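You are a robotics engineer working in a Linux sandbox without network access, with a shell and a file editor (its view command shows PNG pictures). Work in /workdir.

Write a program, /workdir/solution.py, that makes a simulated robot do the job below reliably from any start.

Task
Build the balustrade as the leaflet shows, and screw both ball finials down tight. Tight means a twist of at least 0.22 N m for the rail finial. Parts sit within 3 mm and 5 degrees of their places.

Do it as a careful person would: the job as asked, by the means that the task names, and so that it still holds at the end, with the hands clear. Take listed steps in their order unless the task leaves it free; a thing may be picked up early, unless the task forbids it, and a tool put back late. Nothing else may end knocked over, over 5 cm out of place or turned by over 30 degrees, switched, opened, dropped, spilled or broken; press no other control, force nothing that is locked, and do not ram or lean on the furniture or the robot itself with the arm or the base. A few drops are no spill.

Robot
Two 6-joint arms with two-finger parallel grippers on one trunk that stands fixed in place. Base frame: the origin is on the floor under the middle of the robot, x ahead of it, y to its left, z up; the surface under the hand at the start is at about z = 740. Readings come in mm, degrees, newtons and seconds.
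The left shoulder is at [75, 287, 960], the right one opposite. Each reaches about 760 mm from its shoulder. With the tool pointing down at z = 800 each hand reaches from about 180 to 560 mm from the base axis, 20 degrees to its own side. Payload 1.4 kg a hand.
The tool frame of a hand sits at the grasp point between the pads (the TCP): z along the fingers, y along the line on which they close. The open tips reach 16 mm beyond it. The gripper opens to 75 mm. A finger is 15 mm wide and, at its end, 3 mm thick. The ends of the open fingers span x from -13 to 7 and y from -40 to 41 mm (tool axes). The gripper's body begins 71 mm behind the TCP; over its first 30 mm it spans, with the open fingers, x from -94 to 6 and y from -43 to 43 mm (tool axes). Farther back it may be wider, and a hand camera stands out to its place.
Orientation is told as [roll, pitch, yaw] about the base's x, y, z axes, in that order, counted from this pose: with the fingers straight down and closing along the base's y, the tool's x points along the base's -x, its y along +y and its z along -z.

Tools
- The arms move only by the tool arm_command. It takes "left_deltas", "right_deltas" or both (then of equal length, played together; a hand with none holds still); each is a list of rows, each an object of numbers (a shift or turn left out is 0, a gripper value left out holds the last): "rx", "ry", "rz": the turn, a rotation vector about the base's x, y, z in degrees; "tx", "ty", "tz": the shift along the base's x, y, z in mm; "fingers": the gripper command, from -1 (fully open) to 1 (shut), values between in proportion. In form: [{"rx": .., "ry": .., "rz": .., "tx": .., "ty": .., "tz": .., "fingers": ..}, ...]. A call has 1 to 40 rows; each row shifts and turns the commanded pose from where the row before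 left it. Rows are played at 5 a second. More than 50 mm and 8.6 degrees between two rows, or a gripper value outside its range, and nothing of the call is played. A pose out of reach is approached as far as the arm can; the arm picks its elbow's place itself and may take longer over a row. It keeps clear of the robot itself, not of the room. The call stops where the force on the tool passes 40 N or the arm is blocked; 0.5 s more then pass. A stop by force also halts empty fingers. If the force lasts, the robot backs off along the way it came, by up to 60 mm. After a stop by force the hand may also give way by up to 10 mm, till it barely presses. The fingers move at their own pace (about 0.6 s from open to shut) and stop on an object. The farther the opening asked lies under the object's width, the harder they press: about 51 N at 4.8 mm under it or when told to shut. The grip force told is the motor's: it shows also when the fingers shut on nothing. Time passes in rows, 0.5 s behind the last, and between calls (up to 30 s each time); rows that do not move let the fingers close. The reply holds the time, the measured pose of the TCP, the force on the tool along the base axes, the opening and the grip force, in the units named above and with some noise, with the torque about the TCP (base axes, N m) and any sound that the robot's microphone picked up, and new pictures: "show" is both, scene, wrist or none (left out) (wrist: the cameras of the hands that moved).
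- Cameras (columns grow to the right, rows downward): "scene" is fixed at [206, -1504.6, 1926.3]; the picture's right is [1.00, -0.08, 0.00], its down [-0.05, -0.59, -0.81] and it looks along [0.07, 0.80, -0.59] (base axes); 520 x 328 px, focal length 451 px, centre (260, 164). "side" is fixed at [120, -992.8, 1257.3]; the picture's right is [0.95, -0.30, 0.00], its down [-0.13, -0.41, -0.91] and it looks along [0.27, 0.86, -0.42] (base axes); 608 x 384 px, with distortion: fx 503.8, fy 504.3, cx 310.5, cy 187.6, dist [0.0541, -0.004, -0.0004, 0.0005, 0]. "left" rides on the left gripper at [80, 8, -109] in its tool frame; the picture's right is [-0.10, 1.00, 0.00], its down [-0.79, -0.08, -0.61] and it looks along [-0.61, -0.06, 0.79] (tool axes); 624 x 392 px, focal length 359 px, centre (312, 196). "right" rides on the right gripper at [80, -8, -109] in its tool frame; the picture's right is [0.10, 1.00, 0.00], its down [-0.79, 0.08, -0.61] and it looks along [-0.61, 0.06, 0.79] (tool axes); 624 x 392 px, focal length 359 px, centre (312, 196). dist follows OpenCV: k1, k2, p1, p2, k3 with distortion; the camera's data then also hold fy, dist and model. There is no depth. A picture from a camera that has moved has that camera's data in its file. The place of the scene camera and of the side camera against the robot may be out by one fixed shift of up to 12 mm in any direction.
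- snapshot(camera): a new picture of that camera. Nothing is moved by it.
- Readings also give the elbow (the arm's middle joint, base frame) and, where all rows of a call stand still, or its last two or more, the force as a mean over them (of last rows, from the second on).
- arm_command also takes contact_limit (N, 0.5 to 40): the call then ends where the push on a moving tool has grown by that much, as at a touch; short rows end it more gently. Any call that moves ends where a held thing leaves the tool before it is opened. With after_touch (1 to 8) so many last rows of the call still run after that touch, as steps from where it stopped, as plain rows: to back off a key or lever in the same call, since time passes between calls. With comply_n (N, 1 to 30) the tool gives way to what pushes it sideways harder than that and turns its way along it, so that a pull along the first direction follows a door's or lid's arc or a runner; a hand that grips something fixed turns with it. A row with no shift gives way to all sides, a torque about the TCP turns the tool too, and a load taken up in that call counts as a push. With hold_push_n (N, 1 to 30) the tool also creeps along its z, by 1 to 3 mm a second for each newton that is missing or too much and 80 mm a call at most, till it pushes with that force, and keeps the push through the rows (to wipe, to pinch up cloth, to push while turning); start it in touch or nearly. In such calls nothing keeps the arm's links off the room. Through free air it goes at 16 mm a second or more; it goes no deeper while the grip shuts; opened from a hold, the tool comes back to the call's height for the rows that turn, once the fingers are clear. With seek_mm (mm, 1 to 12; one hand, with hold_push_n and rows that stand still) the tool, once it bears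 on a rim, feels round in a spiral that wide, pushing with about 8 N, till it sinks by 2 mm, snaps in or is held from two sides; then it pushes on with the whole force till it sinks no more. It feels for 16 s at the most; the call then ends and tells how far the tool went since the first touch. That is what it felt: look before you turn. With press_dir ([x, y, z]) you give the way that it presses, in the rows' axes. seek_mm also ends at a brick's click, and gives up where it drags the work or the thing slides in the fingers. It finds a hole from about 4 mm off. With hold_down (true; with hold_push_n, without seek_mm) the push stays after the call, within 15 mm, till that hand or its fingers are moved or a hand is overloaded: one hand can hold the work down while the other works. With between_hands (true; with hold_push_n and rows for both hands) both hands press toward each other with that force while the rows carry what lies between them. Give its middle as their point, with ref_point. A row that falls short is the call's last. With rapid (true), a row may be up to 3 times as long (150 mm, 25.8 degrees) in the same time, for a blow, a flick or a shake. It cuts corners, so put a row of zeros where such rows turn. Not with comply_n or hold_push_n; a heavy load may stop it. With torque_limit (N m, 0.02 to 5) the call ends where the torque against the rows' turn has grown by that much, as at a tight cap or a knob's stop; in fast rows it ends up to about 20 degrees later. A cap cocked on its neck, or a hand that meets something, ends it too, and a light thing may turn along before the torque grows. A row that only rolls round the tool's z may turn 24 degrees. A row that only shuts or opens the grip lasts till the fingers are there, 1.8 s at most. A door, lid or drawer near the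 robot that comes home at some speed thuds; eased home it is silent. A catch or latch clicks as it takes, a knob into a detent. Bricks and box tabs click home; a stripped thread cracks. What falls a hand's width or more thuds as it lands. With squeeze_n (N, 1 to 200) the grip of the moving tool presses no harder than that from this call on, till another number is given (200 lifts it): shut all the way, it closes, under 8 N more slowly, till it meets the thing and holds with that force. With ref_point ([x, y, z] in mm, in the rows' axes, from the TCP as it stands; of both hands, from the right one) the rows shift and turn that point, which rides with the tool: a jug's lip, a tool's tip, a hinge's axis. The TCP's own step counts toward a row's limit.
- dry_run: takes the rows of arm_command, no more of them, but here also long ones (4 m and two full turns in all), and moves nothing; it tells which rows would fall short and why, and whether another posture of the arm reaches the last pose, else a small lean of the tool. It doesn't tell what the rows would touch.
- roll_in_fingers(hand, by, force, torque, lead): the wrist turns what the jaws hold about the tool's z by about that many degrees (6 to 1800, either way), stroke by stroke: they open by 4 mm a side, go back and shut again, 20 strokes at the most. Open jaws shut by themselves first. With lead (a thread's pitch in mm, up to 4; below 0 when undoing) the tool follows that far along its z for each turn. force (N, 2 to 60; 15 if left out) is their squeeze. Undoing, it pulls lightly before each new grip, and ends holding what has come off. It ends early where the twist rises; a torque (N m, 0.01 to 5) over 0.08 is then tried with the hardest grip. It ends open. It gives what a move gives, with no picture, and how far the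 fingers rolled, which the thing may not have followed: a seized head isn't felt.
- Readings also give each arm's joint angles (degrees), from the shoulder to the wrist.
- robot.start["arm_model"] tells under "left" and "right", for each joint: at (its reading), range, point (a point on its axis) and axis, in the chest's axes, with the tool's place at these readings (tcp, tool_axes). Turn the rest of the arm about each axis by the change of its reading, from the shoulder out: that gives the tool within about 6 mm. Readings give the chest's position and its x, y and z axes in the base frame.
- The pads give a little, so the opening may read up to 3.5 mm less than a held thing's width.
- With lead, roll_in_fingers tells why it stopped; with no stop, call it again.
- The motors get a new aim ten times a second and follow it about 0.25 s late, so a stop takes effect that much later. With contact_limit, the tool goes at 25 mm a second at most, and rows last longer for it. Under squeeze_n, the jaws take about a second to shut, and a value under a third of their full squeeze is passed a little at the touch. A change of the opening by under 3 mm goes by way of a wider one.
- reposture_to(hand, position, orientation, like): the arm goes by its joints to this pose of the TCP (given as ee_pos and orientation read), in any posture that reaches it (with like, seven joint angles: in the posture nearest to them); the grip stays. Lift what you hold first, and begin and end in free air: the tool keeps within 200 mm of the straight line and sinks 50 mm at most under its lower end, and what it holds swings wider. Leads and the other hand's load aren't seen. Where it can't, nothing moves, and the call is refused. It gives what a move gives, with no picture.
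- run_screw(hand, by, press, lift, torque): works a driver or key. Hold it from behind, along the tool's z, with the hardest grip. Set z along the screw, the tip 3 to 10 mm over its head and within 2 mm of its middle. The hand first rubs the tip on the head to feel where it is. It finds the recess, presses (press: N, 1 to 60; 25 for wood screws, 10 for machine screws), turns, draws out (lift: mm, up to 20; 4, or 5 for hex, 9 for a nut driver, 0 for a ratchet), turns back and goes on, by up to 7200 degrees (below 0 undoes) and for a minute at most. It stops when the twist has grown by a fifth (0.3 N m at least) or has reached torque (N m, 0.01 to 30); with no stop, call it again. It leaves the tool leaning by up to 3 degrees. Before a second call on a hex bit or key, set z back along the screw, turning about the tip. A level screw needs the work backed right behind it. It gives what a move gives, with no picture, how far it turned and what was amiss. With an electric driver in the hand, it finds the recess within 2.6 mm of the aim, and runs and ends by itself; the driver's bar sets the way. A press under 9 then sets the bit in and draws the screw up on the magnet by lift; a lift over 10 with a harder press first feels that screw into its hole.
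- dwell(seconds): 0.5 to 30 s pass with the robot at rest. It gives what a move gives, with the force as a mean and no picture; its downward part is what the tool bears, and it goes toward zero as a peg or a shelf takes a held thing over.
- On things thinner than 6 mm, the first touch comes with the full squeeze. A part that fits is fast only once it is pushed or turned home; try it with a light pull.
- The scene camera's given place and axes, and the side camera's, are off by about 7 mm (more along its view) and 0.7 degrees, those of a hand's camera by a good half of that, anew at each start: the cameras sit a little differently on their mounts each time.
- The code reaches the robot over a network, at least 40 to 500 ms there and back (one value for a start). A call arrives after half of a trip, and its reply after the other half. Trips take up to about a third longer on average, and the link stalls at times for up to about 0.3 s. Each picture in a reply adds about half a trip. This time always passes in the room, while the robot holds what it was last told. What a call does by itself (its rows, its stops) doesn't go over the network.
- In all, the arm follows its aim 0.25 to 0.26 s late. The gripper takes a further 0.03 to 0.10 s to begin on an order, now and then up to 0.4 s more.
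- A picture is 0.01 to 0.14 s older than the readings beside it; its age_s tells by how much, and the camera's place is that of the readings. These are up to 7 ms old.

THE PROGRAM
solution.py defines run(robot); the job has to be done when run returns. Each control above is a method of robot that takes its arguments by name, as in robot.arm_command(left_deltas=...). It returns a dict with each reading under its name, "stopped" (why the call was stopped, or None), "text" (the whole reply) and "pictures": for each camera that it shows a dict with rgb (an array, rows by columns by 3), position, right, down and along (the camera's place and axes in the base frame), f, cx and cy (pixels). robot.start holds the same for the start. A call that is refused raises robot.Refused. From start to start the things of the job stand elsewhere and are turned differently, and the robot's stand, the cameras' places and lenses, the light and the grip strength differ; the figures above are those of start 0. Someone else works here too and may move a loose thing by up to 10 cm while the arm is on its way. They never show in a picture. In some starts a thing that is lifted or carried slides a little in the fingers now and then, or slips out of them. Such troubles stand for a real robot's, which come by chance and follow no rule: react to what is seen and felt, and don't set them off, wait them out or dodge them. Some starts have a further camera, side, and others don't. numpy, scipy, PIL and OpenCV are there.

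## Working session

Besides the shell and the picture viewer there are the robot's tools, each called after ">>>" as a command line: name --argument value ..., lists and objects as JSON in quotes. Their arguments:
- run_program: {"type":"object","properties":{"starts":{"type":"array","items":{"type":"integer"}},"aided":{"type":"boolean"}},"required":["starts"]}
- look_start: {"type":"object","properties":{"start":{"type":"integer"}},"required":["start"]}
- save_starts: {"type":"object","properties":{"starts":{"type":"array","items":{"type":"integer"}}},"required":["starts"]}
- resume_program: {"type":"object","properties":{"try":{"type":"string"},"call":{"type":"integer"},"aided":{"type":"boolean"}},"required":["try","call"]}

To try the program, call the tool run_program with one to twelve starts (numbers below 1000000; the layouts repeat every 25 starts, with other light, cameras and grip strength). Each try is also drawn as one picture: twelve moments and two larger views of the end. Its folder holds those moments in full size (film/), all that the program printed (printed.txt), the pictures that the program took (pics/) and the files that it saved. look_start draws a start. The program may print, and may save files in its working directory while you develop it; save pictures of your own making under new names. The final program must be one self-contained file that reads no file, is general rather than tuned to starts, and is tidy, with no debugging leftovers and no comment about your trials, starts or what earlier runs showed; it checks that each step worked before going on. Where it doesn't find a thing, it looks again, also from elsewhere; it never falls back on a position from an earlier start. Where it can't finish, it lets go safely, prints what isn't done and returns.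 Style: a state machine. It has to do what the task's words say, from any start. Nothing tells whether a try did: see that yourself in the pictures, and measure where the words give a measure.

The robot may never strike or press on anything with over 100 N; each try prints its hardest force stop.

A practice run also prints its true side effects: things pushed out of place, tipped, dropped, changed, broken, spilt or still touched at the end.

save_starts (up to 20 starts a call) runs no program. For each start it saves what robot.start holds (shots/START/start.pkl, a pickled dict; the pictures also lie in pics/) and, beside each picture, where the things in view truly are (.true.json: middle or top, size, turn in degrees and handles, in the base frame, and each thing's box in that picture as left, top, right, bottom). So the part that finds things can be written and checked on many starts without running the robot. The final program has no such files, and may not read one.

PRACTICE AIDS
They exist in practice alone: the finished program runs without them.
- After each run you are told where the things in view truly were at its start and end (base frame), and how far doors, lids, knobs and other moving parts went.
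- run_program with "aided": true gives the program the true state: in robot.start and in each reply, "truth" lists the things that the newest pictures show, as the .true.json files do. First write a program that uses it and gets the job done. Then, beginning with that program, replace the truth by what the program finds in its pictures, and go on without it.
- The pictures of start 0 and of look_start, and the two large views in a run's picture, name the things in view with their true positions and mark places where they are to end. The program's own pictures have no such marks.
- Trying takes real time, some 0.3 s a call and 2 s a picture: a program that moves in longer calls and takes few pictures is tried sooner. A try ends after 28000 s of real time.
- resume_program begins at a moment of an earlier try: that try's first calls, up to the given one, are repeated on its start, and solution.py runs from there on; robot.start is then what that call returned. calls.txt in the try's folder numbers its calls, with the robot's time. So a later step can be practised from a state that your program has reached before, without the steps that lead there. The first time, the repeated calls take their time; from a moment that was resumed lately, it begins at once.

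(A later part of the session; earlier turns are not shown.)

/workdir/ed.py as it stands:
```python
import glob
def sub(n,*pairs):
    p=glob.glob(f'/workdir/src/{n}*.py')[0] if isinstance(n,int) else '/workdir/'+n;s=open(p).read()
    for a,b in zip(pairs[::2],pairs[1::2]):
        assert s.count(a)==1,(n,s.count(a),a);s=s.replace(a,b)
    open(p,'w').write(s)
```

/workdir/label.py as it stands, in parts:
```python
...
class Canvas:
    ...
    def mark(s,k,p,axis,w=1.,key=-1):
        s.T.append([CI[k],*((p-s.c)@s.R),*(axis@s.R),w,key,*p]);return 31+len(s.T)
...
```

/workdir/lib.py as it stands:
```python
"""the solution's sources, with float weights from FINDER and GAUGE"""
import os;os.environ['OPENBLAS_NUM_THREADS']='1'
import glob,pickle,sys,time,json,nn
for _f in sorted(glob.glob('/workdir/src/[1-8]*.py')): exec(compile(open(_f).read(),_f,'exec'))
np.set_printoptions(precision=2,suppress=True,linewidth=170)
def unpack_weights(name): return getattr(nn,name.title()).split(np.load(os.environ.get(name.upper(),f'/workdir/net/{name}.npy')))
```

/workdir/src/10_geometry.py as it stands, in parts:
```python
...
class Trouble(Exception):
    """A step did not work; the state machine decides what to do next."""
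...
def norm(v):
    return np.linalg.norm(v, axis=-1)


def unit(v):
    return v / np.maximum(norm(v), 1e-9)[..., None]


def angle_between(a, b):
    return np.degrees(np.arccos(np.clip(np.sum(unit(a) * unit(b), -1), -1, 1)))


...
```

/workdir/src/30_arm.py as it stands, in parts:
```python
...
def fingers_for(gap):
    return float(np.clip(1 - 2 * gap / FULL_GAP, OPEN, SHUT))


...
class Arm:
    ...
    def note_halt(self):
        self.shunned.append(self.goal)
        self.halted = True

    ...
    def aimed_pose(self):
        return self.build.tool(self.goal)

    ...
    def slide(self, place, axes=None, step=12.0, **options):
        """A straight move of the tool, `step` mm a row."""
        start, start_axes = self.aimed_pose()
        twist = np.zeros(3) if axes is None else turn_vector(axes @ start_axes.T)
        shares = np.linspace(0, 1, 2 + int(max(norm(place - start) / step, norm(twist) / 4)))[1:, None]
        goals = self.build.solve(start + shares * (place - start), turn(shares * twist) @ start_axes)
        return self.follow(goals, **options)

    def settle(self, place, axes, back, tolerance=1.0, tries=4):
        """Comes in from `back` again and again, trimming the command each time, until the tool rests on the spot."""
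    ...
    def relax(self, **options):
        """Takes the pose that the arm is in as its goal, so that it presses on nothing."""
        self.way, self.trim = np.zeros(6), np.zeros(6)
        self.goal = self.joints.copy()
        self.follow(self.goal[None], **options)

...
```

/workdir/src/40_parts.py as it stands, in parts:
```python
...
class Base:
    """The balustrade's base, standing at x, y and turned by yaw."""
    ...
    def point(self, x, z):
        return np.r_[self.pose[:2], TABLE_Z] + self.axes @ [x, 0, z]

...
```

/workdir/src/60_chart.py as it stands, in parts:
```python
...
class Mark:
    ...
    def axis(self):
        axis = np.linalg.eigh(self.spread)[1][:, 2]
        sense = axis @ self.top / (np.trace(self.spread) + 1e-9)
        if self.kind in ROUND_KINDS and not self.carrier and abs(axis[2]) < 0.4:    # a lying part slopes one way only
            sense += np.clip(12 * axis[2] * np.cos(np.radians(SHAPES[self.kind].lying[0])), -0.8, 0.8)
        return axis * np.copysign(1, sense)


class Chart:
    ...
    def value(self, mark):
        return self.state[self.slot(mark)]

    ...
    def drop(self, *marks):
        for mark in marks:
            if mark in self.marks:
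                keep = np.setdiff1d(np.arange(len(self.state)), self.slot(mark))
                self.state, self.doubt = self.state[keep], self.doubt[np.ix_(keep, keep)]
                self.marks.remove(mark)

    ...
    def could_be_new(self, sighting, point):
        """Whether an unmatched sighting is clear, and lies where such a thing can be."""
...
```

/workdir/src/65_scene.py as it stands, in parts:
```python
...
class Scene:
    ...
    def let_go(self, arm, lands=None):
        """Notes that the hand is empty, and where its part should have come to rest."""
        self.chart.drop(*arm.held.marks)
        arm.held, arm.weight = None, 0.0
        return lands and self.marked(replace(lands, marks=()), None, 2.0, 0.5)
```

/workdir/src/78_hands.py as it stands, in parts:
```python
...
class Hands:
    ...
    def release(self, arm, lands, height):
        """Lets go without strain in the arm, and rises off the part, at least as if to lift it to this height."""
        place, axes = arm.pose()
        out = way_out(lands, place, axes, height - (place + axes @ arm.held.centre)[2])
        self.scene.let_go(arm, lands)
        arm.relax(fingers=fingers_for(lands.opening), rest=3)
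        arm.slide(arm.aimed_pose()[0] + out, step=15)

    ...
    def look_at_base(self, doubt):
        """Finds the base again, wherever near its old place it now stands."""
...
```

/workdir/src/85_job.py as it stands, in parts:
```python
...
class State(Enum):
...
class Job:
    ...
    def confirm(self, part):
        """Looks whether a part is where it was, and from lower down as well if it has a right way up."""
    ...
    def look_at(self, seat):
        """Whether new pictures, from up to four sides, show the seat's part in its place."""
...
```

```bash
cd /workdir && python3 - <<'EOF'
from ed import sub
sub(60,"""            if all(sighting is not paired for paired, _ in pairs) and self.could_be_new(sighting, point):
""","""            unmatched = all(sighting is not paired for paired, _ in pairs)
            if unmatched and self.could_be_new(sighting, point, axes @ sighting.axis):
""","def could_be_new(self, sighting, point):","def could_be_new(self, sighting, point, axis):",
"""            return False
        seats = [Base(""","""            return False
        if kind == "tip" and abs(axis[2]) > 0.8:        # an upright rod shows only its top
            return axis[2] > 0 and abs(point[2] - TABLE_Z - ROD_TOP) < slack + 10
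        seats = [Base(""")
sub(65,"""SHOULDERS = np.array([[60.0, 300], [60, -300]])
""","""SHOULDERS = np.array([[60.0, 300], [60, -300]])
STANDING_TIP = TABLE_Z + 168        # a rod whose end is higher than this stands in a hole
""","""                         and angle_between(value(other) - value(mark), inward) < 30), None)
""","""                         and angle_between(value(other) - value(mark), inward) < 30
                         and (kind == "rail" or max(value(mark)[2], value(other)[2]) < STANDING_TIP)), None)
""","value(mark)[2] > TABLE_Z + 168 else","value(mark)[2] > STANDING_TIP else")
sub(78,"""        if norm(arm.settle(place, axes, 20 * unit(out), 1.2)) > 5:
""","""        if norm(arm.settle(place, axes, 20 * unit(out), 1.2)) > 5:
            arm.note_halt()
""","""        self.scene.let_go(arm, lands)
        arm.relax(fingers=fingers_for(lands.opening), rest=3)
        arm.slide(arm.aimed_pose()[0] + out, step=15)

    def set_down(self, move):
""","""        lands = self.scene.let_go(arm, lands)
        arm.relax(fingers=fingers_for(lands.opening), rest=3)
        arm.slide(arm.aimed_pose()[0] + out, step=15)
        return lands

    def set_down(self, move):
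        \"\"\"Sets the held part on the bench, and returns it as it should lie there.\"\"\"
""","        self.release(arm, rest, rest.centre[2] + LIFT)","        return self.release(arm, rest, rest.centre[2] + LIFT)")
sub(85,"""            mark.credit -= 1.0
            self.lose_track""","""            chart.distrust(mark, 1.0)
            self.lose_track""","""        self.hands.set_down(self.move)
        return State.TAKE_STOCK""","""        self.confirm(self.hands.set_down(self.move))
        return State.TAKE_STOCK""","""        if not self.look_at(self.seat):
            raise Trouble(f"the {self.seat.kind} is not seen""","""        if not self.look_at(self.seat):
            self.hands.look_at_base(10)
            raise Trouble(f"the {self.seat.kind} is not seen""")
sub(60,"""                mark.credit -= min(1.6, 350 / norm(seen)) * (1 if bare else 0.6)
                if mark.credit <= 0:
                    self.drop(mark)
""","""                self.distrust(mark, min(1.6, 350 / norm(seen)) * (1 if bare else 0.6))

    def distrust(self, mark, amount):
        mark.credit -= amount
        if mark.credit <= 0:
            self.drop(mark)
""")
EOF
cat ck.py; ls runs/028_start433/ck* | tail -3; cut -c1-200 runs/028_start458/dev.txt | grep -v PLACE_BASE | head -24
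```

```text
from lib import *
import gzip
class Dummy:
    class Refused(Exception): pass
class Loader(pickle.Unpickler):
    def persistent_load(s,p): return globals()[p[1]] if p[0]=='c' else State[p[1]] if p[0]=='s' else Dummy() if p[0]=='r' else None if p[0]=='e' else np.frombuffer(p[2],'f2').reshape(p[1]).astype('f')
def ck(run,call):
    return Loader(gzip.open(glob.glob('/workdir/runs/%s/ck_%s_*.gz'%(run.replace('_','_start'),call))[0])).load()
def plan(job,extra=(),sc=.8):
    S=job.scene;ev={k:S.floor.evidence(k) for k in PIECES};im=np.full(ev['table'].shape+(3,),60.)
    for k,c in(('table',(120,150,180)),('board',(150,220,240)),('rest',(90,90,200)),('holder',(200,120,60)),('leaflet',(255,255,255))): im[ev[k]>.3]=c
    im=cv2.resize(im.astype('B'),None,fx=4*sc,fy=4*sc,interpolation=0);P=lambda p:np.int32((np.asarray(p)[...,:2]-Floor.GRID[0,0]+2)*sc)
    def box(s,c):
        if s.radius and s.radius==s.half[0] and abs(s.axes[2,2])>.9: cv2.circle(im,tuple(P(s.centre)),int(s.radius*sc),c)
        else: cv2.polylines(im,[cv2.convexHull(P(s.centre+(np.array(np.meshgrid([-1,1],[-1,1],[-1,1])).reshape(3,-1).T*s.half)@s.axes.T))],1,c)
    for s in S.floors()[1:]+ROBOT_BODY: box(s,(0,0,0))
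    for s in S.things(): box(s,(0,0,255))
    for s in extra: box(s,(0,160,0))
    return np.rot90(im[:,::-1][::-1],-1)[:,::-1][int(150*sc):int(1060*sc),int(200*sc):int(1600*sc)].copy()
if __name__=='__main__':
    cv2.imwrite('v/t.png',np.vstack([plan(ck(*a.split(':')),sc=.6) for a in sys.argv[1:]]))
runs/028_start433/ck_56_148.3.gz
runs/028_start433/ck_69_183.2.gz
runs/028_start433/ck_86_226.3.gz
769/295 PICK cover L0 [383. 483. 749.] t0 REST e [-0.5 -2.   0. ] gap 48.4
784/301 SET_DOWN load [ 3.4 -0.   9.7] e [-1.1  2.3  0.4] seen [0] rel 
820/314 PICK cover R55 [401. 260. 764.] t0  e [ 0.3  0.5 -0.2] gap 47.8
848/327 FIT x125 drop15 load [ 1.5 -0.1  8.6] e [ 1.1 -2.  -0.2] seen [0] entry true [ 1.6 -1.6] z184 t0 rel true [-0.2 -0.8] z64 t0
852/329 CHECK look True 48.8 t0 true [-0.2 -0.8] z49 t0 Step 2: the cover is in place.
886/343 PICK rod L70 [614. 261. 837.] t0 REST e [ 1.8 -1.1 -0.3] gap 10.9
917/352 SET_DOWN load [43.6 -0.1 20.8] e [-0.  -1.  -0.8] seen [-1, 0] rel 
947/363 PICK cover L65 [678. 260. 756.] t18 REST e [-2.7 -0.1  0.4] gap 48.5
964/370 SET_DOWN load [ 2.  -0.1  9.9] e [-1.7  1.7  0.6] seen [0] rel 
1012/385 PICK cover L55 [ 382. -224.  764.] t0  e [ 0.2  1.5 -0.1] gap 48.4
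1036/397 FIT x-125 drop15 load [ 2.9  0.  10.4] e [-0.5 -0.   0.1] seen [0] entry true [-0.3  2.1] z183 t0 rel true [-1.1  0.3] z63 t0
1040/399 CHECK look True 48.5 t0 true [-1.5 -0.7] z49 t0 Step 2: the cover is in place.
1059/408 PICK rod L65 [621. 323. 837.] t0  e [ 2.5  0.9 -0.3] gap 10.7
1094/421 FIT x0 drop0 load [39.1  0.  18.9] e [ 0.8 -0.9 -0.6] seen [-1, 0] entry true [-0.4 -0.9] z126 t1 rel true [0. 0.] z97 t0
1099/423 CHECK look True 96.3 t0 true [0. 0.] z97 t0 Step 3: the rod is in place.
1121/433 PICK rod L65 [627. 384. 836.] t0  e [ 1.9  1.8 -0.6] gap 10.8
1152/444 FIT x60 drop0 load [38.8  0.  19.7] e [ 0.2 -0.2  0. ] seen [-1, 0] entry  rel true [-1.1 -1.1] z97 t1
1168/452 CHECK look False None true [-0.8 -0.2] z97 t0 Trouble: the rod is not seen to be in its seat.
1189/461 TAKE_STOCK Step 3: the rod is in place.
1215/472 PICK rod L-75 [401. 280. 762.] t89  e [-0.6  1.1 -0.6] gap 10.7
1259/486 FIT x-60 drop0 load [-40.3   0.4  22.1] e [-0.6 -1.1  0.1] seen [0, 0] entry  WIGGLE 2 6.9 WIGGLE 3.5 5.6 rel true [0.8 0.2] z97 t179
1266/488 CHECK look True 96.1 t0 true [-0.2  0.6] z97 t180 Step 3: the rod is in place.
1289/499 PICK cup L45 [441. 393. 770.] t0  e [-3.1 -1.7  0.3] gap 36.1
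1316/509 FIT x0 drop60 load [-0.6  0.   7. ] e [-4.2 -0.2  0.6] seen [0] entry true [2.8 4.3] z197 t0 WIGGLE 2 10.5 WIGGLE 3.5 10.4 WIGGLE 5 10.1 Trouble: the cup does not go in.
```

```bash
cd /workdir && wc -l src/* && awk 'length>120{print FILENAME": "FNR}' src/* | head; (time python3 fake.py 0 7 8 21) 2>&1 | tail -30
```

```text
   153 src/10_geometry.py
   149 src/20_kinematics.py
   279 src/30_arm.py
   150 src/40_parts.py
   186 src/50_eye.py
   303 src/60_chart.py
   100 src/62_floor.py
   219 src/65_scene.py
   273 src/70_planner.py
   135 src/72_towing.py
   112 src/75_lookout.py
   244 src/78_hands.py
   211 src/85_job.py
  2514 total
src/70_planner.py: 143
0 seated 16 t 1519 pics 101 cpu 27 base [0. 0.] L-20 cover:1.7/44 L-15 (rest cover up -0) L55 cover:2.7/12 L45 rod:3.1/-4 L30 rod:2.3/-3 L40 off grip rod [29.4  6.2 33.9] rod:2.7/-3 L-15 cup:2.1/13 R55 sleeve:3.0/-4 R0 sleeve:0.8/44 R60 urn:2.0/-4 R25 R25 R30 R30 collar:1.7/-3 R0 R50 finial:1.8/2 R45
7 seated 16 t 1482 pics 97 cpu 24 base [0. 0.] L-35 cover:0.5/30 L55 cover:2.0/12 L45 rod:2.3/-4 L50 rod:2.1/-4 L50 rod:2.4/-4 L30 cup:1.3/74 L55 sleeve:2.6/-4 L55 sleeve:1.7/73 R60 urn:2.0/-4 L30 R50 bead:2.3/-4 L-20 L55 R50 L50 R35 finial:1.6/3
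8 seated 4 t 1617 pics 209 cpu 127 base [-135.   -3.] P P P P P P P L60 (rest rod lying 13) L0 (rest cover up 0) L55 cover:2.1/11 L-45 (rest rod lying 13) L60 (rest cover up 13) L55 cover:2.8/12 L85 (rest rod lying 0) L85 (rest rod lying 0) L75 rod:1.9/-4 L-80 (rest rod lying 0) L-80 (rest rod lying 0) L55 (rest sleeve up 2) L65 rod:2.1/-4 L50 (rest cup up -0) L-80 (rest rod lying 1) L-80 (rest rod lying 1) L-80 (rest rod lying 1) L-80 (rest rod lying 0) L-80 (rest rod lying 0) L-80 (rest rod lying 1) L-80 (rest rod lying 0) L-80 (rest rod lying 0) L-80 (rest rod lying 1) L-80 (rest rod lying 0) L-80 (rest rod lying 0) L-80 (rest rod lying 0) L-80 (rest rod lying 0)
21 seated 16 t 1843 pics 119 cpu 50 base [-182.   19.] P P P P P L50 cover:2.1/57 L25 (rest cover up 0) L55 cover:2.1/12 L50 rod:2.2/-4 L50 rod:2.4/-3 L50 rod:2.1/-4 L55 sleeve:2.7/-4 L25 cup:1.4/59 L65 (rest sleeve up 2) L60 sleeve:2.1/12 R45 bead:1.9/-3 R60 urn:2.9/-3 L55 bead:2.8/-4 L35 R50 !TOUCH FIT -2 L-10 R55 (rest finial up 1) L55 finial:3.4/1 L50 finial:2.5/2

real	4m23.865s
user	4m18.345s
sys	0m3.872s
```

```bash
cd /workdir && cat src/60_chart.py src/65_scene.py
```

```text
# ---------------------------------------------------------------- where things are

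MARKED_BY = {kind: kind for kind in ROUND_KINDS} | {"rod": "tip", "rail": "eye"}


def standing_levels(kind):
    """Heights at which a sighted thing is found when it stands upright."""
    if kind in ROUND_KINDS:
        return [floor + SHAPES[kind].height / 2 for floor in (TABLE_Z, BOARD_Z)]
    return [TABLE_Z + offset[2] for feature, offset in BASE_FEATURES if feature == kind][:1]


@dataclass(eq=False)
class Mark:
    """A point that is followed from picture to picture. In a hand, its place and axis count in tool axes."""
    kind: str
    carrier: Arm = None
    credit: float = 0.0
    seen: int = -1          # number of the last picture that showed it
    levelled: bool = False
    spread: np.ndarray = field(default_factory=lambda: np.zeros((3, 3)))
    top: np.ndarray = field(default_factory=lambda: np.zeros(3))

    def vote(self, axis, sense, weight):
        self.spread = 0.9 * self.spread + weight * np.outer(axis, axis)
        self.top = 0.9 * self.top + weight * sense * axis

    def axis(self):
        axis = np.linalg.eigh(self.spread)[1][:, 2]
        sense = axis @ self.top / (np.trace(self.spread) + 1e-9)
        if self.kind in ROUND_KINDS and not self.carrier and abs(axis[2]) < 0.4:    # a lying part slopes one way only
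            sense += np.clip(12 * axis[2] * np.cos(np.radians(SHAPES[self.kind].lying[0])), -0.8, 0.8)
        return axis * np.copysign(1, sense)


class Chart:
    """A Kalman filter over both arms' build errors and all marks. The base is one mark: x, y and yaw."""

    def __init__(self, arms, seats):
        self.arms, self.seats, self.marks, self.pictures = arms, seats, [], 0
        self.rough, self.started = True, 0      # whether this is a first pass, and how many marks were started
        self.matched = []                       # the known marks in the last picture, once for each feature shown
        self.seeking_base = False               # whether the base may have left the place where it was
        self.postures = {arm: np.zeros(6) for arm in arms}
        self.state = np.tile(Build.USUAL, 2)
        self.doubt = np.diag(np.tile(Build.SPREAD, 2) ** 2)
        self.rebuild()

    def slot(self, owner):
        if isinstance(owner, Arm):
            return len(Build.USUAL) * self.arms.index(owner) + np.arange(len(Build.USUAL))
        return 2 * len(Build.USUAL) + 3 * self.marks.index(owner) + np.arange(3)

    def value(self, mark):
        return self.state[self.slot(mark)]

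    def place(self, mark):
        if mark.carrier is None:
            return self.value(mark)
        place, axes = mark.carrier.pose()
        return place + axes @ self.value(mark)

    def sigma(self, mark):
        return np.sqrt(np.diag(self.doubt)[self.slot(mark)])

    def of(self, *kinds):
        """Marks outside the hands, the most trusted first."""
        marks = [mark for mark in self.marks if mark.kind in kinds and mark.carrier is None]
        return sorted(marks, key=lambda mark: (-mark.credit, -mark.seen))

    def add(self, mark, value, sigma):
        self.marks.append(mark)
        self.started += 1
        self.state, self.doubt = np.r_[self.state, value], np.pad(self.doubt, (0, 3))
        self.doubt[self.slot(mark), self.slot(mark)] = np.square(sigma)
        return mark

    def loosen(self, marks, shift, twist=(0, 0, 0), pivot=np.zeros(3)):
        """The marks may have moved as one body: by this much along each axis, and by this much about the pivot."""
        moves = [riding(self.value(mark) - pivot) for mark in marks]
        moves = np.vstack([np.vstack([move[:2] * [1, 1, 0, 0, 0, 1], np.eye(6)[5]]) if mark.kind == "base" else move
                           for mark, move in zip(marks, moves)]) * np.r_[shift, twist]
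        slots = np.ravel([self.slot(mark) for mark in marks])
        self.doubt[np.ix_(slots, slots)] += moves @ moves.T

    def drop(self, *marks):
        for mark in marks:
            if mark in self.marks:
                keep = np.setdiff1d(np.arange(len(self.state)), self.slot(mark))
                self.state, self.doubt = self.state[keep], self.doubt[np.ix_(keep, keep)]
                self.marks.remove(mark)

    def features(self):
        """All that a picture may show: (mark, kind, offset on the base)."""
        return [(mark, kind, offset) for mark in self.marks
                for kind, offset in (BASE_FEATURES if mark.kind == "base" else [(mark.kind, None)])]

    def expected(self, view):
        """Rays and angular sizes of the features that should be in the picture."""
        place, axes = view.camera()
        points = [Base(self.value(mark)).point(offset[0], offset[2]) if mark.kind == "base" else self.place(mark)
                  for mark, _, offset in self.features()]
        seen = [(point - place) @ axes for point in points]
        return [(unit(v), SPANS[kind] / norm(v)) for v, (_, kind, _) in zip(seen, self.features())
                if view.shows(v, 0) and 50 < norm(v) < 450]

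    def linearise(self, view, state, pairs):
        """Misses (across the ray, and in log distance), their slopes and their noise for (sighting, feature) pairs."""
        builds = {arm: Build(arm.build.side, state[self.slot(arm)]) for arm in view.slopes}
        eye, eye_axes = builds[view.arm].camera(view.joints, view.way)
        hands = {arm: build.tool(arm.joints, arm.leaning()) for arm, build in builds.items() if arm.held}
        misses, slopes, noises = [], [], []
        for sighting, (mark, _, offset) in pairs:
            slot, moves = self.slot(mark), np.zeros((3, len(state)))
            point, moves[:, slot] = state[slot], np.eye(3)
            if mark.kind == "base":
                lever = about(2, point[2]) @ offset
                point, moves[:, slot[2]] = np.r_[point[:2], TABLE_Z] + lever, riding(lever)[:, 5]
            elif mark.carrier:
                hand, moves[:, slot] = hands[mark.carrier]
                point = hand + moves[:, slot] @ point
                moves[:, self.slot(mark.carrier)] = riding(point - hand) @ view.slopes[mark.carrier][0]
            moves[:, self.slot(view.arm)] -= riding(point - eye) @ view.slopes[view.arm][1]
            seen = (point - eye) @ eye_axes
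            across, distance = turn_onto(sighting.ray)[:, :2].T, norm(seen)
            misses.append(np.r_[-across @ seen / distance, np.log(sighting.distance / distance)])
            by_seen = np.vstack([across - np.outer(across @ seen, seen) / distance ** 2, seen / distance]) / distance
            slopes.append(by_seen @ eye_axes.T @ moves)
            bearing = np.hypot(sighting.blur * SPANS[sighting.kind], 0.25) / sighting.distance
            noises.append([bearing, bearing, 0.015 + 0.8 * sighting.blur])
        return np.ravel(misses), np.vstack(slopes), np.ravel(noises) ** 2

    def pair_up(self, view, sightings):
        """The likeliest set of pairs: each match narrows down where the other things should appear."""
        pairs = [(s, feature) for s in sightings for feature in self.features() if feature[1] == s.kind]
        if not pairs:
            return []
        misses, slopes, noises = self.linearise(view, self.state, pairs)
        every = np.arange(len(pairs))

        def gains(misses, spread):
            blocks, each = spread.reshape(len(pairs), 3, -1, 3)[every, :, every], misses.reshape(-1, 3)
            surprise = np.sum(each * np.linalg.solve(blocks, each[..., None])[..., 0], 1)
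            vagueness = np.linalg.slogdet(blocks + 1e-12 * np.eye(3))[1]
            return np.where(np.abs(each).max(1) < 0.5, -0.5 * (surprise + vagueness) - 1, -1)

        def follow_from(first, misses, spread):
            chosen, total, free = [], 0.0, np.ones(len(pairs), bool)
            while (gain := gains(misses, spread)[first]) > 0 and free[first]:
                chosen, total = chosen + [pairs[first]], total + gain
                sighting, (mark, _, offset) = pairs[first]
                free &= [s is not sighting and (f[0] is not mark or f[2] is not offset) for s, f in pairs]
                rows = 3 * first + np.arange(3)
                pull = np.linalg.solve(spread[np.ix_(rows, rows)], spread[rows]).T
                misses = misses - pull @ misses[rows]
                spread = spread - pull @ spread[rows] + np.diag(np.isin(np.arange(len(misses)), rows))
                first = np.argmax(np.where(free, gains(misses, spread), -9))
            return total, chosen

        spread = slopes @ self.doubt @ slopes.T + 2 * np.diag(noises)
        return max((follow_from(first, misses, spread) for first in np.argsort(-gains(misses, spread))[:6]),
                   key=lambda outcome: outcome[0])[1]

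    def absorb(self, view, sightings):
        """Takes in a picture: corrects builds and marks, starts new marks and discredits those that are gone."""
        self.pictures += 1
        postures = {arm: arm.joints for arm in self.arms if arm.held} | {view.arm: view.joints}
        self.age(postures)
        view.slopes = {arm: arm.build.slopes(joints) for arm, joints in postures.items()}
        pairs = self.pair_up(view, sightings)
        place, axes = view.camera()
        for sighting in sightings:
            point = place + axes @ sighting.ray * sighting.distance
            unmatched = all(sighting is not paired for paired, _ in pairs)
            if unmatched and self.could_be_new(sighting, point, axes @ sighting.axis):
                mark = self.add(Mark(sighting.kind), point, 100)
                pairs.append((sighting, (mark, mark.kind, None)))
        if pairs:
            self.correct(view, pairs)
        axes = view.camera()[1]
        for sighting, (mark, _, _) in pairs:
            mark.credit, mark.seen = min(mark.credit + sighting.quality, 3.0), self.pictures
            axis = axes @ sighting.axis @ (mark.carrier.pose()[1] if mark.carrier else np.eye(3))
            mark.vote(axis, sighting.sense, sighting.quality * (0.03 / sighting.blur) ** 2)
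            self.level(mark)
        self.matched = [mark for _, (mark, _, _) in pairs if mark.credit > 1]
        self.rebuild()
        self.discredit(view, sightings)
        self.find_base()

    def could_be_new(self, sighting, point, axis):
        """Whether an unmatched sighting is clear, and lies where such a thing can be."""
        kind, slack = sighting.kind, 10 + 0.12 * sighting.distance
        if sighting.quality < 0.5 or sighting.distance > 800 or norm(point[:2]) > 950 or point[2] < TABLE_Z - slack:
            return False
        if kind in BASE_KINDS:
            return (self.seeking_base or not self.of("base")) and abs(point[2] - standing_levels(kind)[0]) < slack
        if any(mark.carrier and mark.kind == kind and norm(self.place(mark) - point) < 45 for mark in self.marks):
            return False
        if kind == "tip" and abs(axis[2]) > 0.8:        # an upright rod shows only its top
            return axis[2] > 0 and abs(point[2] - TABLE_Z - ROD_TOP) < slack + 10
        seats = [Base(self.value(mark)).point(seat.x + end, 0) for mark in self.of("base") for seat in self.seats
                 if seat.tried and MARKED_BY[seat.kind] == kind
                 for end in ((-POST_X, POST_X) if seat.kind == "rail" else (0,))]
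        if any(norm((point - seat)[:2]) < slack for seat in seats):
            return True
        return point[2] < (TABLE_Z + ROD_TOP if kind == "tip" else BOARD_Z + 30) + slack

    def age(self, postures):
        """All drifts a little from picture to picture, and an arm's passing offsets fade as it moves."""
        for arm, joints in postures.items():
            slot, kept = self.slot(arm)[24:], 0.93 * np.exp(-np.abs(joints - self.postures[arm]).max() / 20)
            self.postures[arm] = joints
            self.state[slot] *= kept
            self.doubt[slot] *= kept
            self.doubt[:, slot] *= kept
            self.doubt[slot, slot] += (1 - kept ** 2) * Build.SPREAD[24:] ** 2
        drifts = [[0.08, 0.08, 0.02 if mark.levelled or mark.kind == "base" else 0.08] for mark in self.marks]
        self.doubt += np.diag(np.r_[np.tile(0.008 * Build.SPREAD, 2), np.ravel(drifts)] ** 2)
        self.rebuild()

    def rebuild(self):
        for arm in self.arms:
            arm.build = Build(arm.build.side, self.state[self.slot(arm)])

    def correct(self, view, pairs):
        state = self.state
        for round_ in range(3):
            misses, slopes, noises = self.linearise(view, state, pairs)
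            if round_:
                noises = noises * np.repeat(np.maximum(1, np.sum((misses ** 2 / noises).reshape(-1, 3), 1) / 5), 3)
            gain = np.linalg.solve(slopes @ self.doubt @ slopes.T + np.diag(noises), slopes @ self.doubt).T
            state = self.state + gain @ (misses + slopes @ (state - self.state))
        doubt = self.doubt - gain @ slopes @ self.doubt
        self.state, self.doubt = state, (doubt + doubt.T) / 2
        self.rebuild()

    def level(self, mark):
        """Pins an upright thing's height, once only one of its usual heights fits."""
        if self.rough or mark.levelled or mark.carrier or (mark.kind in ROUND_KINDS and abs(mark.axis()[2]) < 0.985):
            return
        slot = self.slot(mark)[2]
        height, sigma = self.state[slot], self.sigma(mark)[2]
        fitting = [z for z in standing_levels(mark.kind) if abs(z - height) < 2.5 * sigma + 1]
        if len(fitting) == 1 and (sigma < 2 or mark.kind not in ROUND_KINDS):
            gain = self.doubt[slot] / (sigma ** 2 + 0.1)
            self.state = self.state + gain * (fitting[0] - height)
            self.doubt = self.doubt - np.outer(gain, self.doubt[slot])
            mark.levelled = True

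    def discredit(self, view, sightings):
        """A mark loses credit where the picture shows bare furniture, or another thing, in its place."""
        place, axes = view.camera()
        for mark in self.of(*SPANS):
            point = self.value(mark)
            seen = (point - place) @ axes
            if mark.seen == self.pictures or not view.shows(seen, 15) or norm(seen) > 600:
                continue
            bare = view.bare_at(point - 10 * mark.axis() * (mark.kind in ("tip", "stud", "shoulder")))
            taken = any(norm(np.cross(seen, s.ray)) < 0.7 * SPANS[mark.kind] and s.quality > 0.7
                        and abs(s.distance - norm(seen)) < 0.15 * norm(seen) for s in sightings)
            if self.sigma(mark).max() < 12 + 0.02 * norm(seen) and (bare or taken):
                self.distrust(mark, min(1.6, 350 / norm(seen)) * (1 if bare else 0.6))

    def distrust(self, mark, amount):
        mark.credit -= amount
        if mark.credit <= 0:
            self.drop(mark)

    def find_base(self):
        """Joins stray holes, shoulders and studs into a base, which replaces one that is being sought."""
        strays, old = self.of(*BASE_KINDS), self.of("base")
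        if len(strays) < 3 or (old and not self.seeking_base):
            return
        points = np.array([self.value(mark)[:2] for mark in strays])
        guesses = np.array([(i, offset[0]) for i, mark in enumerate(strays)
                            for kind, offset in BASE_FEATURES if kind == mark.kind])
        index, along = guesses[:, 0].astype(int), guesses[:, 1]
        a, b = np.nonzero((along[:, None] > along) & (index[:, None] != index))
        ways = unit(points[index[a]] - points[index[b]])
        centres = (points[index[a]] + points[index[b]] - ways * (along[a] + along[b])[:, None]) / 2
        fits = norm(centres[:, None] + ways[:, None] * along[:, None] - points[index]) < 9
        scores = fits @ [min(strays[i].credit, 1.5) for i in index] * fits[np.arange(len(a)), a]
        for mark in old:
            scores[norm(centres - self.value(mark)[:2]) > 150] = 0
        if len(a) and scores.max() > 2.6:
            best = scores.argmax()
            yaw = self.value(old[0])[2] if old else 0
            yaw += (heading(ways[best]) - yaw + 90) % 180 - 90
            sigma = 3 + 2 * min(self.sigma(strays[i]).max() for i in index[fits[best]])
            self.drop(*old, *strays)
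            self.add(Mark("base", credit=3.0, seen=self.pictures), np.r_[centres[best], yaw], [sigma, sigma, 4])

    def start_over(self):
        """Keeps the estimates as first guesses only, so that pictures taken before calibration can be taken in anew."""
        self.rough = False
        self.drop(*[mark for mark in self.marks if mark.credit < 1.2])
        self.doubt = np.diag(np.r_[np.tile(Build.SPREAD, 2), np.full(3 * len(self.marks), 8.0)] ** 2)
        for mark in self.marks:
            mark.credit = 0.1
        self.rebuild()


# ---------------------------------------------------------------- what is known of the bench

TABLE = Solid(np.array([400.0, 0, TABLE_Z - 50]), (1400, 1400, 50))
SHOULDERS = np.array([[60.0, 300], [60, -300]])
STANDING_TIP = TABLE_Z + 168        # a rod whose end is higher than this stands in a hole


def reach_to(points):
    """Distance over the bench from each of the two shoulders."""
    return norm(np.asarray(points)[..., None, :2] - SHOULDERS)


def squared_up(axis):
    """An axis that is as good as upright, made upright."""
    return UP * np.sign(axis[2]) if abs(axis[2]) > 0.99 else axis


class Scene:
    """Reads the chart's marks as the base and the parts, and keeps track of the furniture and the filled seats."""

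    def __init__(self, arms):
        self.arms, self.seats, self.furniture = arms, leaflet_seats(), {}
        self.eye, self.floor, self.chart = Eye(), Floor(), Chart(arms, self.seats)

    def sightings(self, view):
        return self.eye.read(view, view.camera()[1][2], self.chart.expected(view))

    def absorb(self, view):
        self.chart.absorb(view, self.sightings(view))
        self.floor.absorb(view)
        return view

    def calibrate(self, views):
        """Takes in the first pictures: roughly in several orders, then once more from the most consistent outcome."""
        shots, charts = [(view, self.sightings(view)) for view in views], []
        for _ in range(3):
            charts.append(Chart(self.arms, self.seats))
            for i in RANDOM.permutation(len(shots)):
                charts[-1].absorb(*shots[i])
        self.chart = min(charts, key=lambda chart: chart.started)
        self.chart.start_over()
        for view in views:
            self.absorb(view)

    def fit_furniture(self):
        self.furniture = {surface: [solid for pose in self.floor.fit(surface) for solid in furniture(surface, pose)]
                          for surface, piece in PIECES.items() if piece.count}

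    def fresh(self, marks):
        """Whether the last picture showed any of these marks."""
        return any(mark.seen == self.chart.pictures for mark in marks)

    @property
    def base(self):
        return next((Base(self.chart.value(mark)) for mark in self.chart.of("base")), None)

    def on_axis(self, point, xs=(-POST_X, -HOLE_X, 0, HOLE_X, POST_X)):
        """Whether a point lies over the base, on the line of a post or a rod."""
        base, raised = self.base, point[2] > TABLE_Z + BEAM_TOP
        return bool(base) and raised and any(norm((point - base.point(x, 0))[:2]) < 10 for x in xs)

    def base_marks(self):
        """The base and all that sits on it."""
        return self.chart.of("base") + [mark for mark in self.chart.of(*SPANS) if self.on_axis(self.chart.value(mark))]

    def base_shown(self):
        """How many features of the base, and of what sits on it, the last picture showed."""
        marks = self.base_marks()
        return sum(mark in marks for mark in self.chart.matched)

    def loosen_base(self, amount):
        """Allows for the base having slid, with all that sits on it."""
        self.chart.loosen(self.base_marks(), amount * FLAT, amount / 2 * UP, self.base.point(0, 0))

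    def move_base(self, pose):
        """Takes the base to stand at a new pose; what sits on it will be seen anew."""
        mark, *riders = self.base_marks()
        self.chart.drop(*riders)
        self.chart.state[self.chart.slot(mark)] = pose

    def on_line(self, seat, height):
        """A seat's part with its middle at this height; the line follows a rod that leans in its hole."""
        part = replace(self.base.seated(seat), centre=self.base.point(seat.x, height))
        rod = self.occupant(replace(seat, kind="rod")) if seat.top == ROD_TOP else None
        if rod:
            lean = self.chart.value(rod.marks[0]) - self.base.point(seat.x, 0)
            part.centre += lean * FLAT * min(1.0, (height - BEAM_TOP) / (seat.entry - BEAM_TOP))
        return part

    def open_seats(self, kind=None):
        return [seat for seat in self.seats if not seat.filled and kind in (None, seat.kind)]

    def occupant(self, seat):
        """The best-seen part of the seat's kind on the seat's line, at whatever height and either way up."""
        return next((part for part in self.parts(seat.kind)
                     if abs(part.tilt - 90) > 70 and self.on_axis(part.centre, [seat.x])), None)

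    def is_in(self, seat, since=-1):
        """Whether the seat's part has been seen down in it and the right way up, later than in picture `since`."""
        part, unscrewed = self.occupant(seat), seat.kind == "finial" and not seat.filled
        return (bool(part) and min(mark.seen for mark in part.marks) > since and part.tilt < 90
                and -4 < part.centre[2] - TABLE_Z - seat.z < 4 + (THREAD_LENGTH + 2) * unscrewed)

    def parts(self, kind):
        """The parts of a kind outside the hands, the most trusted first."""
        value, parts = self.chart.value, []
        marks = self.chart.of(MARKED_BY[kind])
        while marks:
            mark = marks.pop(0)
            if kind in ROUND_KINDS:
                axis = UP * np.sign(mark.axis()[2]) if mark.levelled else squared_up(mark.axis())
                axis = -axis if SHAPES[kind].reversible and axis[2] < 0 else axis
                parts.append(Part(kind, value(mark), axes_along(axis), (mark,)))
                continue
            length, inward = (SHAPES["rod"].height, -mark.axis()) if kind == "rod" else (2 * POST_X, mark.axis())
            mate = next((other for other in marks if abs(norm(value(other) - value(mark)) - length) < 10
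                         and angle_between(value(other) - value(mark), inward) < 30
                         and (kind == "rail" or max(value(mark)[2], value(other)[2]) < STANDING_TIP)), None)
            if mate:
                marks.remove(mate)
                ends = sorted((mark, mate), key=lambda end: -value(end)[2])
                along, middle = unit(value(ends[1]) - value(ends[0])), (value(mark) + value(mate)) / 2
                if kind == "rod":
                    parts.append(Part(kind, middle, axes_along(-along), tuple(ends)))
                else:
                    axes = about(2, heading(along)) @ about(1, angle_between(along, UP) - 90)
                    parts.append(Part(kind, middle - SHAPES[kind].height / 2 * axes[:, 2], axes, tuple(ends)))
            elif kind == "rod":
                axis = UP if value(mark)[2] > STANDING_TIP else -inward
                parts.append(Part(kind, value(mark) - length / 2 * axis, axes_along(axis), (mark,)))
        return parts

    def unseated(self, kind):
        """The credible parts of a kind that are in no seat; one that hangs over its seat is among them."""
        tried = [seat.x for seat in self.open_seats(kind) if seat.tried]
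        return [part for part in self.parts(kind) if max(mark.credit for mark in part.marks) > 0.45
                and (not self.on_axis(part.centre) or self.on_axis(part.centre, tried))]

    def wanted(self, kind):
        """How many parts of a kind should still lie on the bench."""
        return len(self.open_seats(kind)) - sum(bool(arm.held) and arm.held.kind == kind for arm in self.arms)

    def loose(self, kind):
        return self.unseated(kind)[:self.wanted(kind)]

    def next_seat(self):
        """The next in the leaflet's order; within a step, the farthest comes first."""
        return min(self.open_seats(), key=lambda seat: (seat.step, -round(self.base.point(seat.x, 0)[0] / 50)))

    def missing(self):
        """The kinds of which not every part is accounted for."""
        return [kind for kind in SHAPES if len(self.loose(kind)) < self.wanted(kind)]

    def floors(self):
        """What parts rest on."""
        return ([TABLE] + sum((self.furniture.get(surface, []) for surface in ("board", "rest", "holder")), [])
                + (self.base.footing() if self.base else []))

    def on_bench(self, points):
        """Whether points lie among the things that stand on the bench, and so cannot be beyond its edge."""
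        standing = self.floors()[1:] + self.furniture.get("leaflet", [])[:1] + [
            part.solid() for kind in SHAPES for part in self.loose(kind) if part.marks[0].levelled]
        sides = ConvexHull(np.vstack([solid.corners()[:, :2] for solid in standing])).equations
        return (points[..., :2] @ sides[:, :2].T + sides[:, 2]).max(-1) < -8

    def fixtures(self):
        base = self.base
        return self.furniture.get("leaflet", []) + (
            base.posts() + [base.seated(seat).solid() for seat in self.seats if seat.filled] if base else [])

    def things(self, without=()):
        """What stands in the way, but for the part with these marks."""
        return self.fixtures() + [part.solid() for kind in SHAPES for part in self.loose(kind)
                                  if not set(part.marks) & set(without)]

    def solids(self):
        return self.floors() + self.things()

    def suspects(self):
        """Parts seen beyond their number: where a thing has been moved, its old place is still the more trusted."""
        return [part.solid() for kind in SHAPES for part in self.unseated(kind)[self.wanted(kind):]]

    def refreshed(self, part):
        """The part where its marks now are, turned no more than they demand."""
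        if any(mark not in self.chart.marks for mark in part.marks):
            raise Trouble(f"the {part.kind} is no longer where it was")
        new = np.array([self.chart.value(mark) for mark in part.marks])
        landmarks = np.array([point for _, point, _ in part.landmarks()])
        old = landmarks[norm(new[:, None] - landmarks).argmin(1)]
        correction = turn_onto(new[1] - new[0], old[1] - old[0]) if len(new) == 2 else np.eye(3)
        return replace(part, centre=new.mean(0) + correction @ (part.centre - old.mean(0)), axes=correction @ part.axes)

    def marked(self, part, carrier, sigma, credit):
        """The part with new marks in place of its old ones."""
        self.chart.drop(*part.marks)
        marks, buried = [], part.kind == "rod" and not carrier and part.tilt < 20
        for kind, point, axis in part.landmarks()[:1 if buried else 2]:
            marks.append(self.chart.add(Mark(kind, carrier, credit), point, sigma))
            marks[-1].vote(axis, 1.0, 0.3)
        return replace(part, marks=tuple(marks))

    def take_up(self, arm, part):
        """Notes that a part is now in the hand, where the pads have centred and squared it."""
        place, axes = arm.pose()
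        held = axes.T @ part.axes
        held = replace(part, centre=(part.centre - place) @ axes * [1, 0, 1], axes=turn_onto(EY, held[:, 1]) @ held)
        arm.held = self.marked(held, arm, 0.3, 1.0)
        self.allow_sliding(arm, 1.0)

    def allow_sliding(self, arm, amount):
        self.chart.loosen(arm.held.marks, amount * np.array([0.7, 0.1, 0.7]), [0.3, amount, 0.3], 5 * UP)

    def let_go(self, arm, lands=None):
        """Notes that the hand is empty, and where its part should have come to rest."""
        self.chart.drop(*arm.held.marks)
        arm.held, arm.weight = None, 0.0
        return lands and self.marked(replace(lands, marks=()), None, 2.0, 0.5)
```

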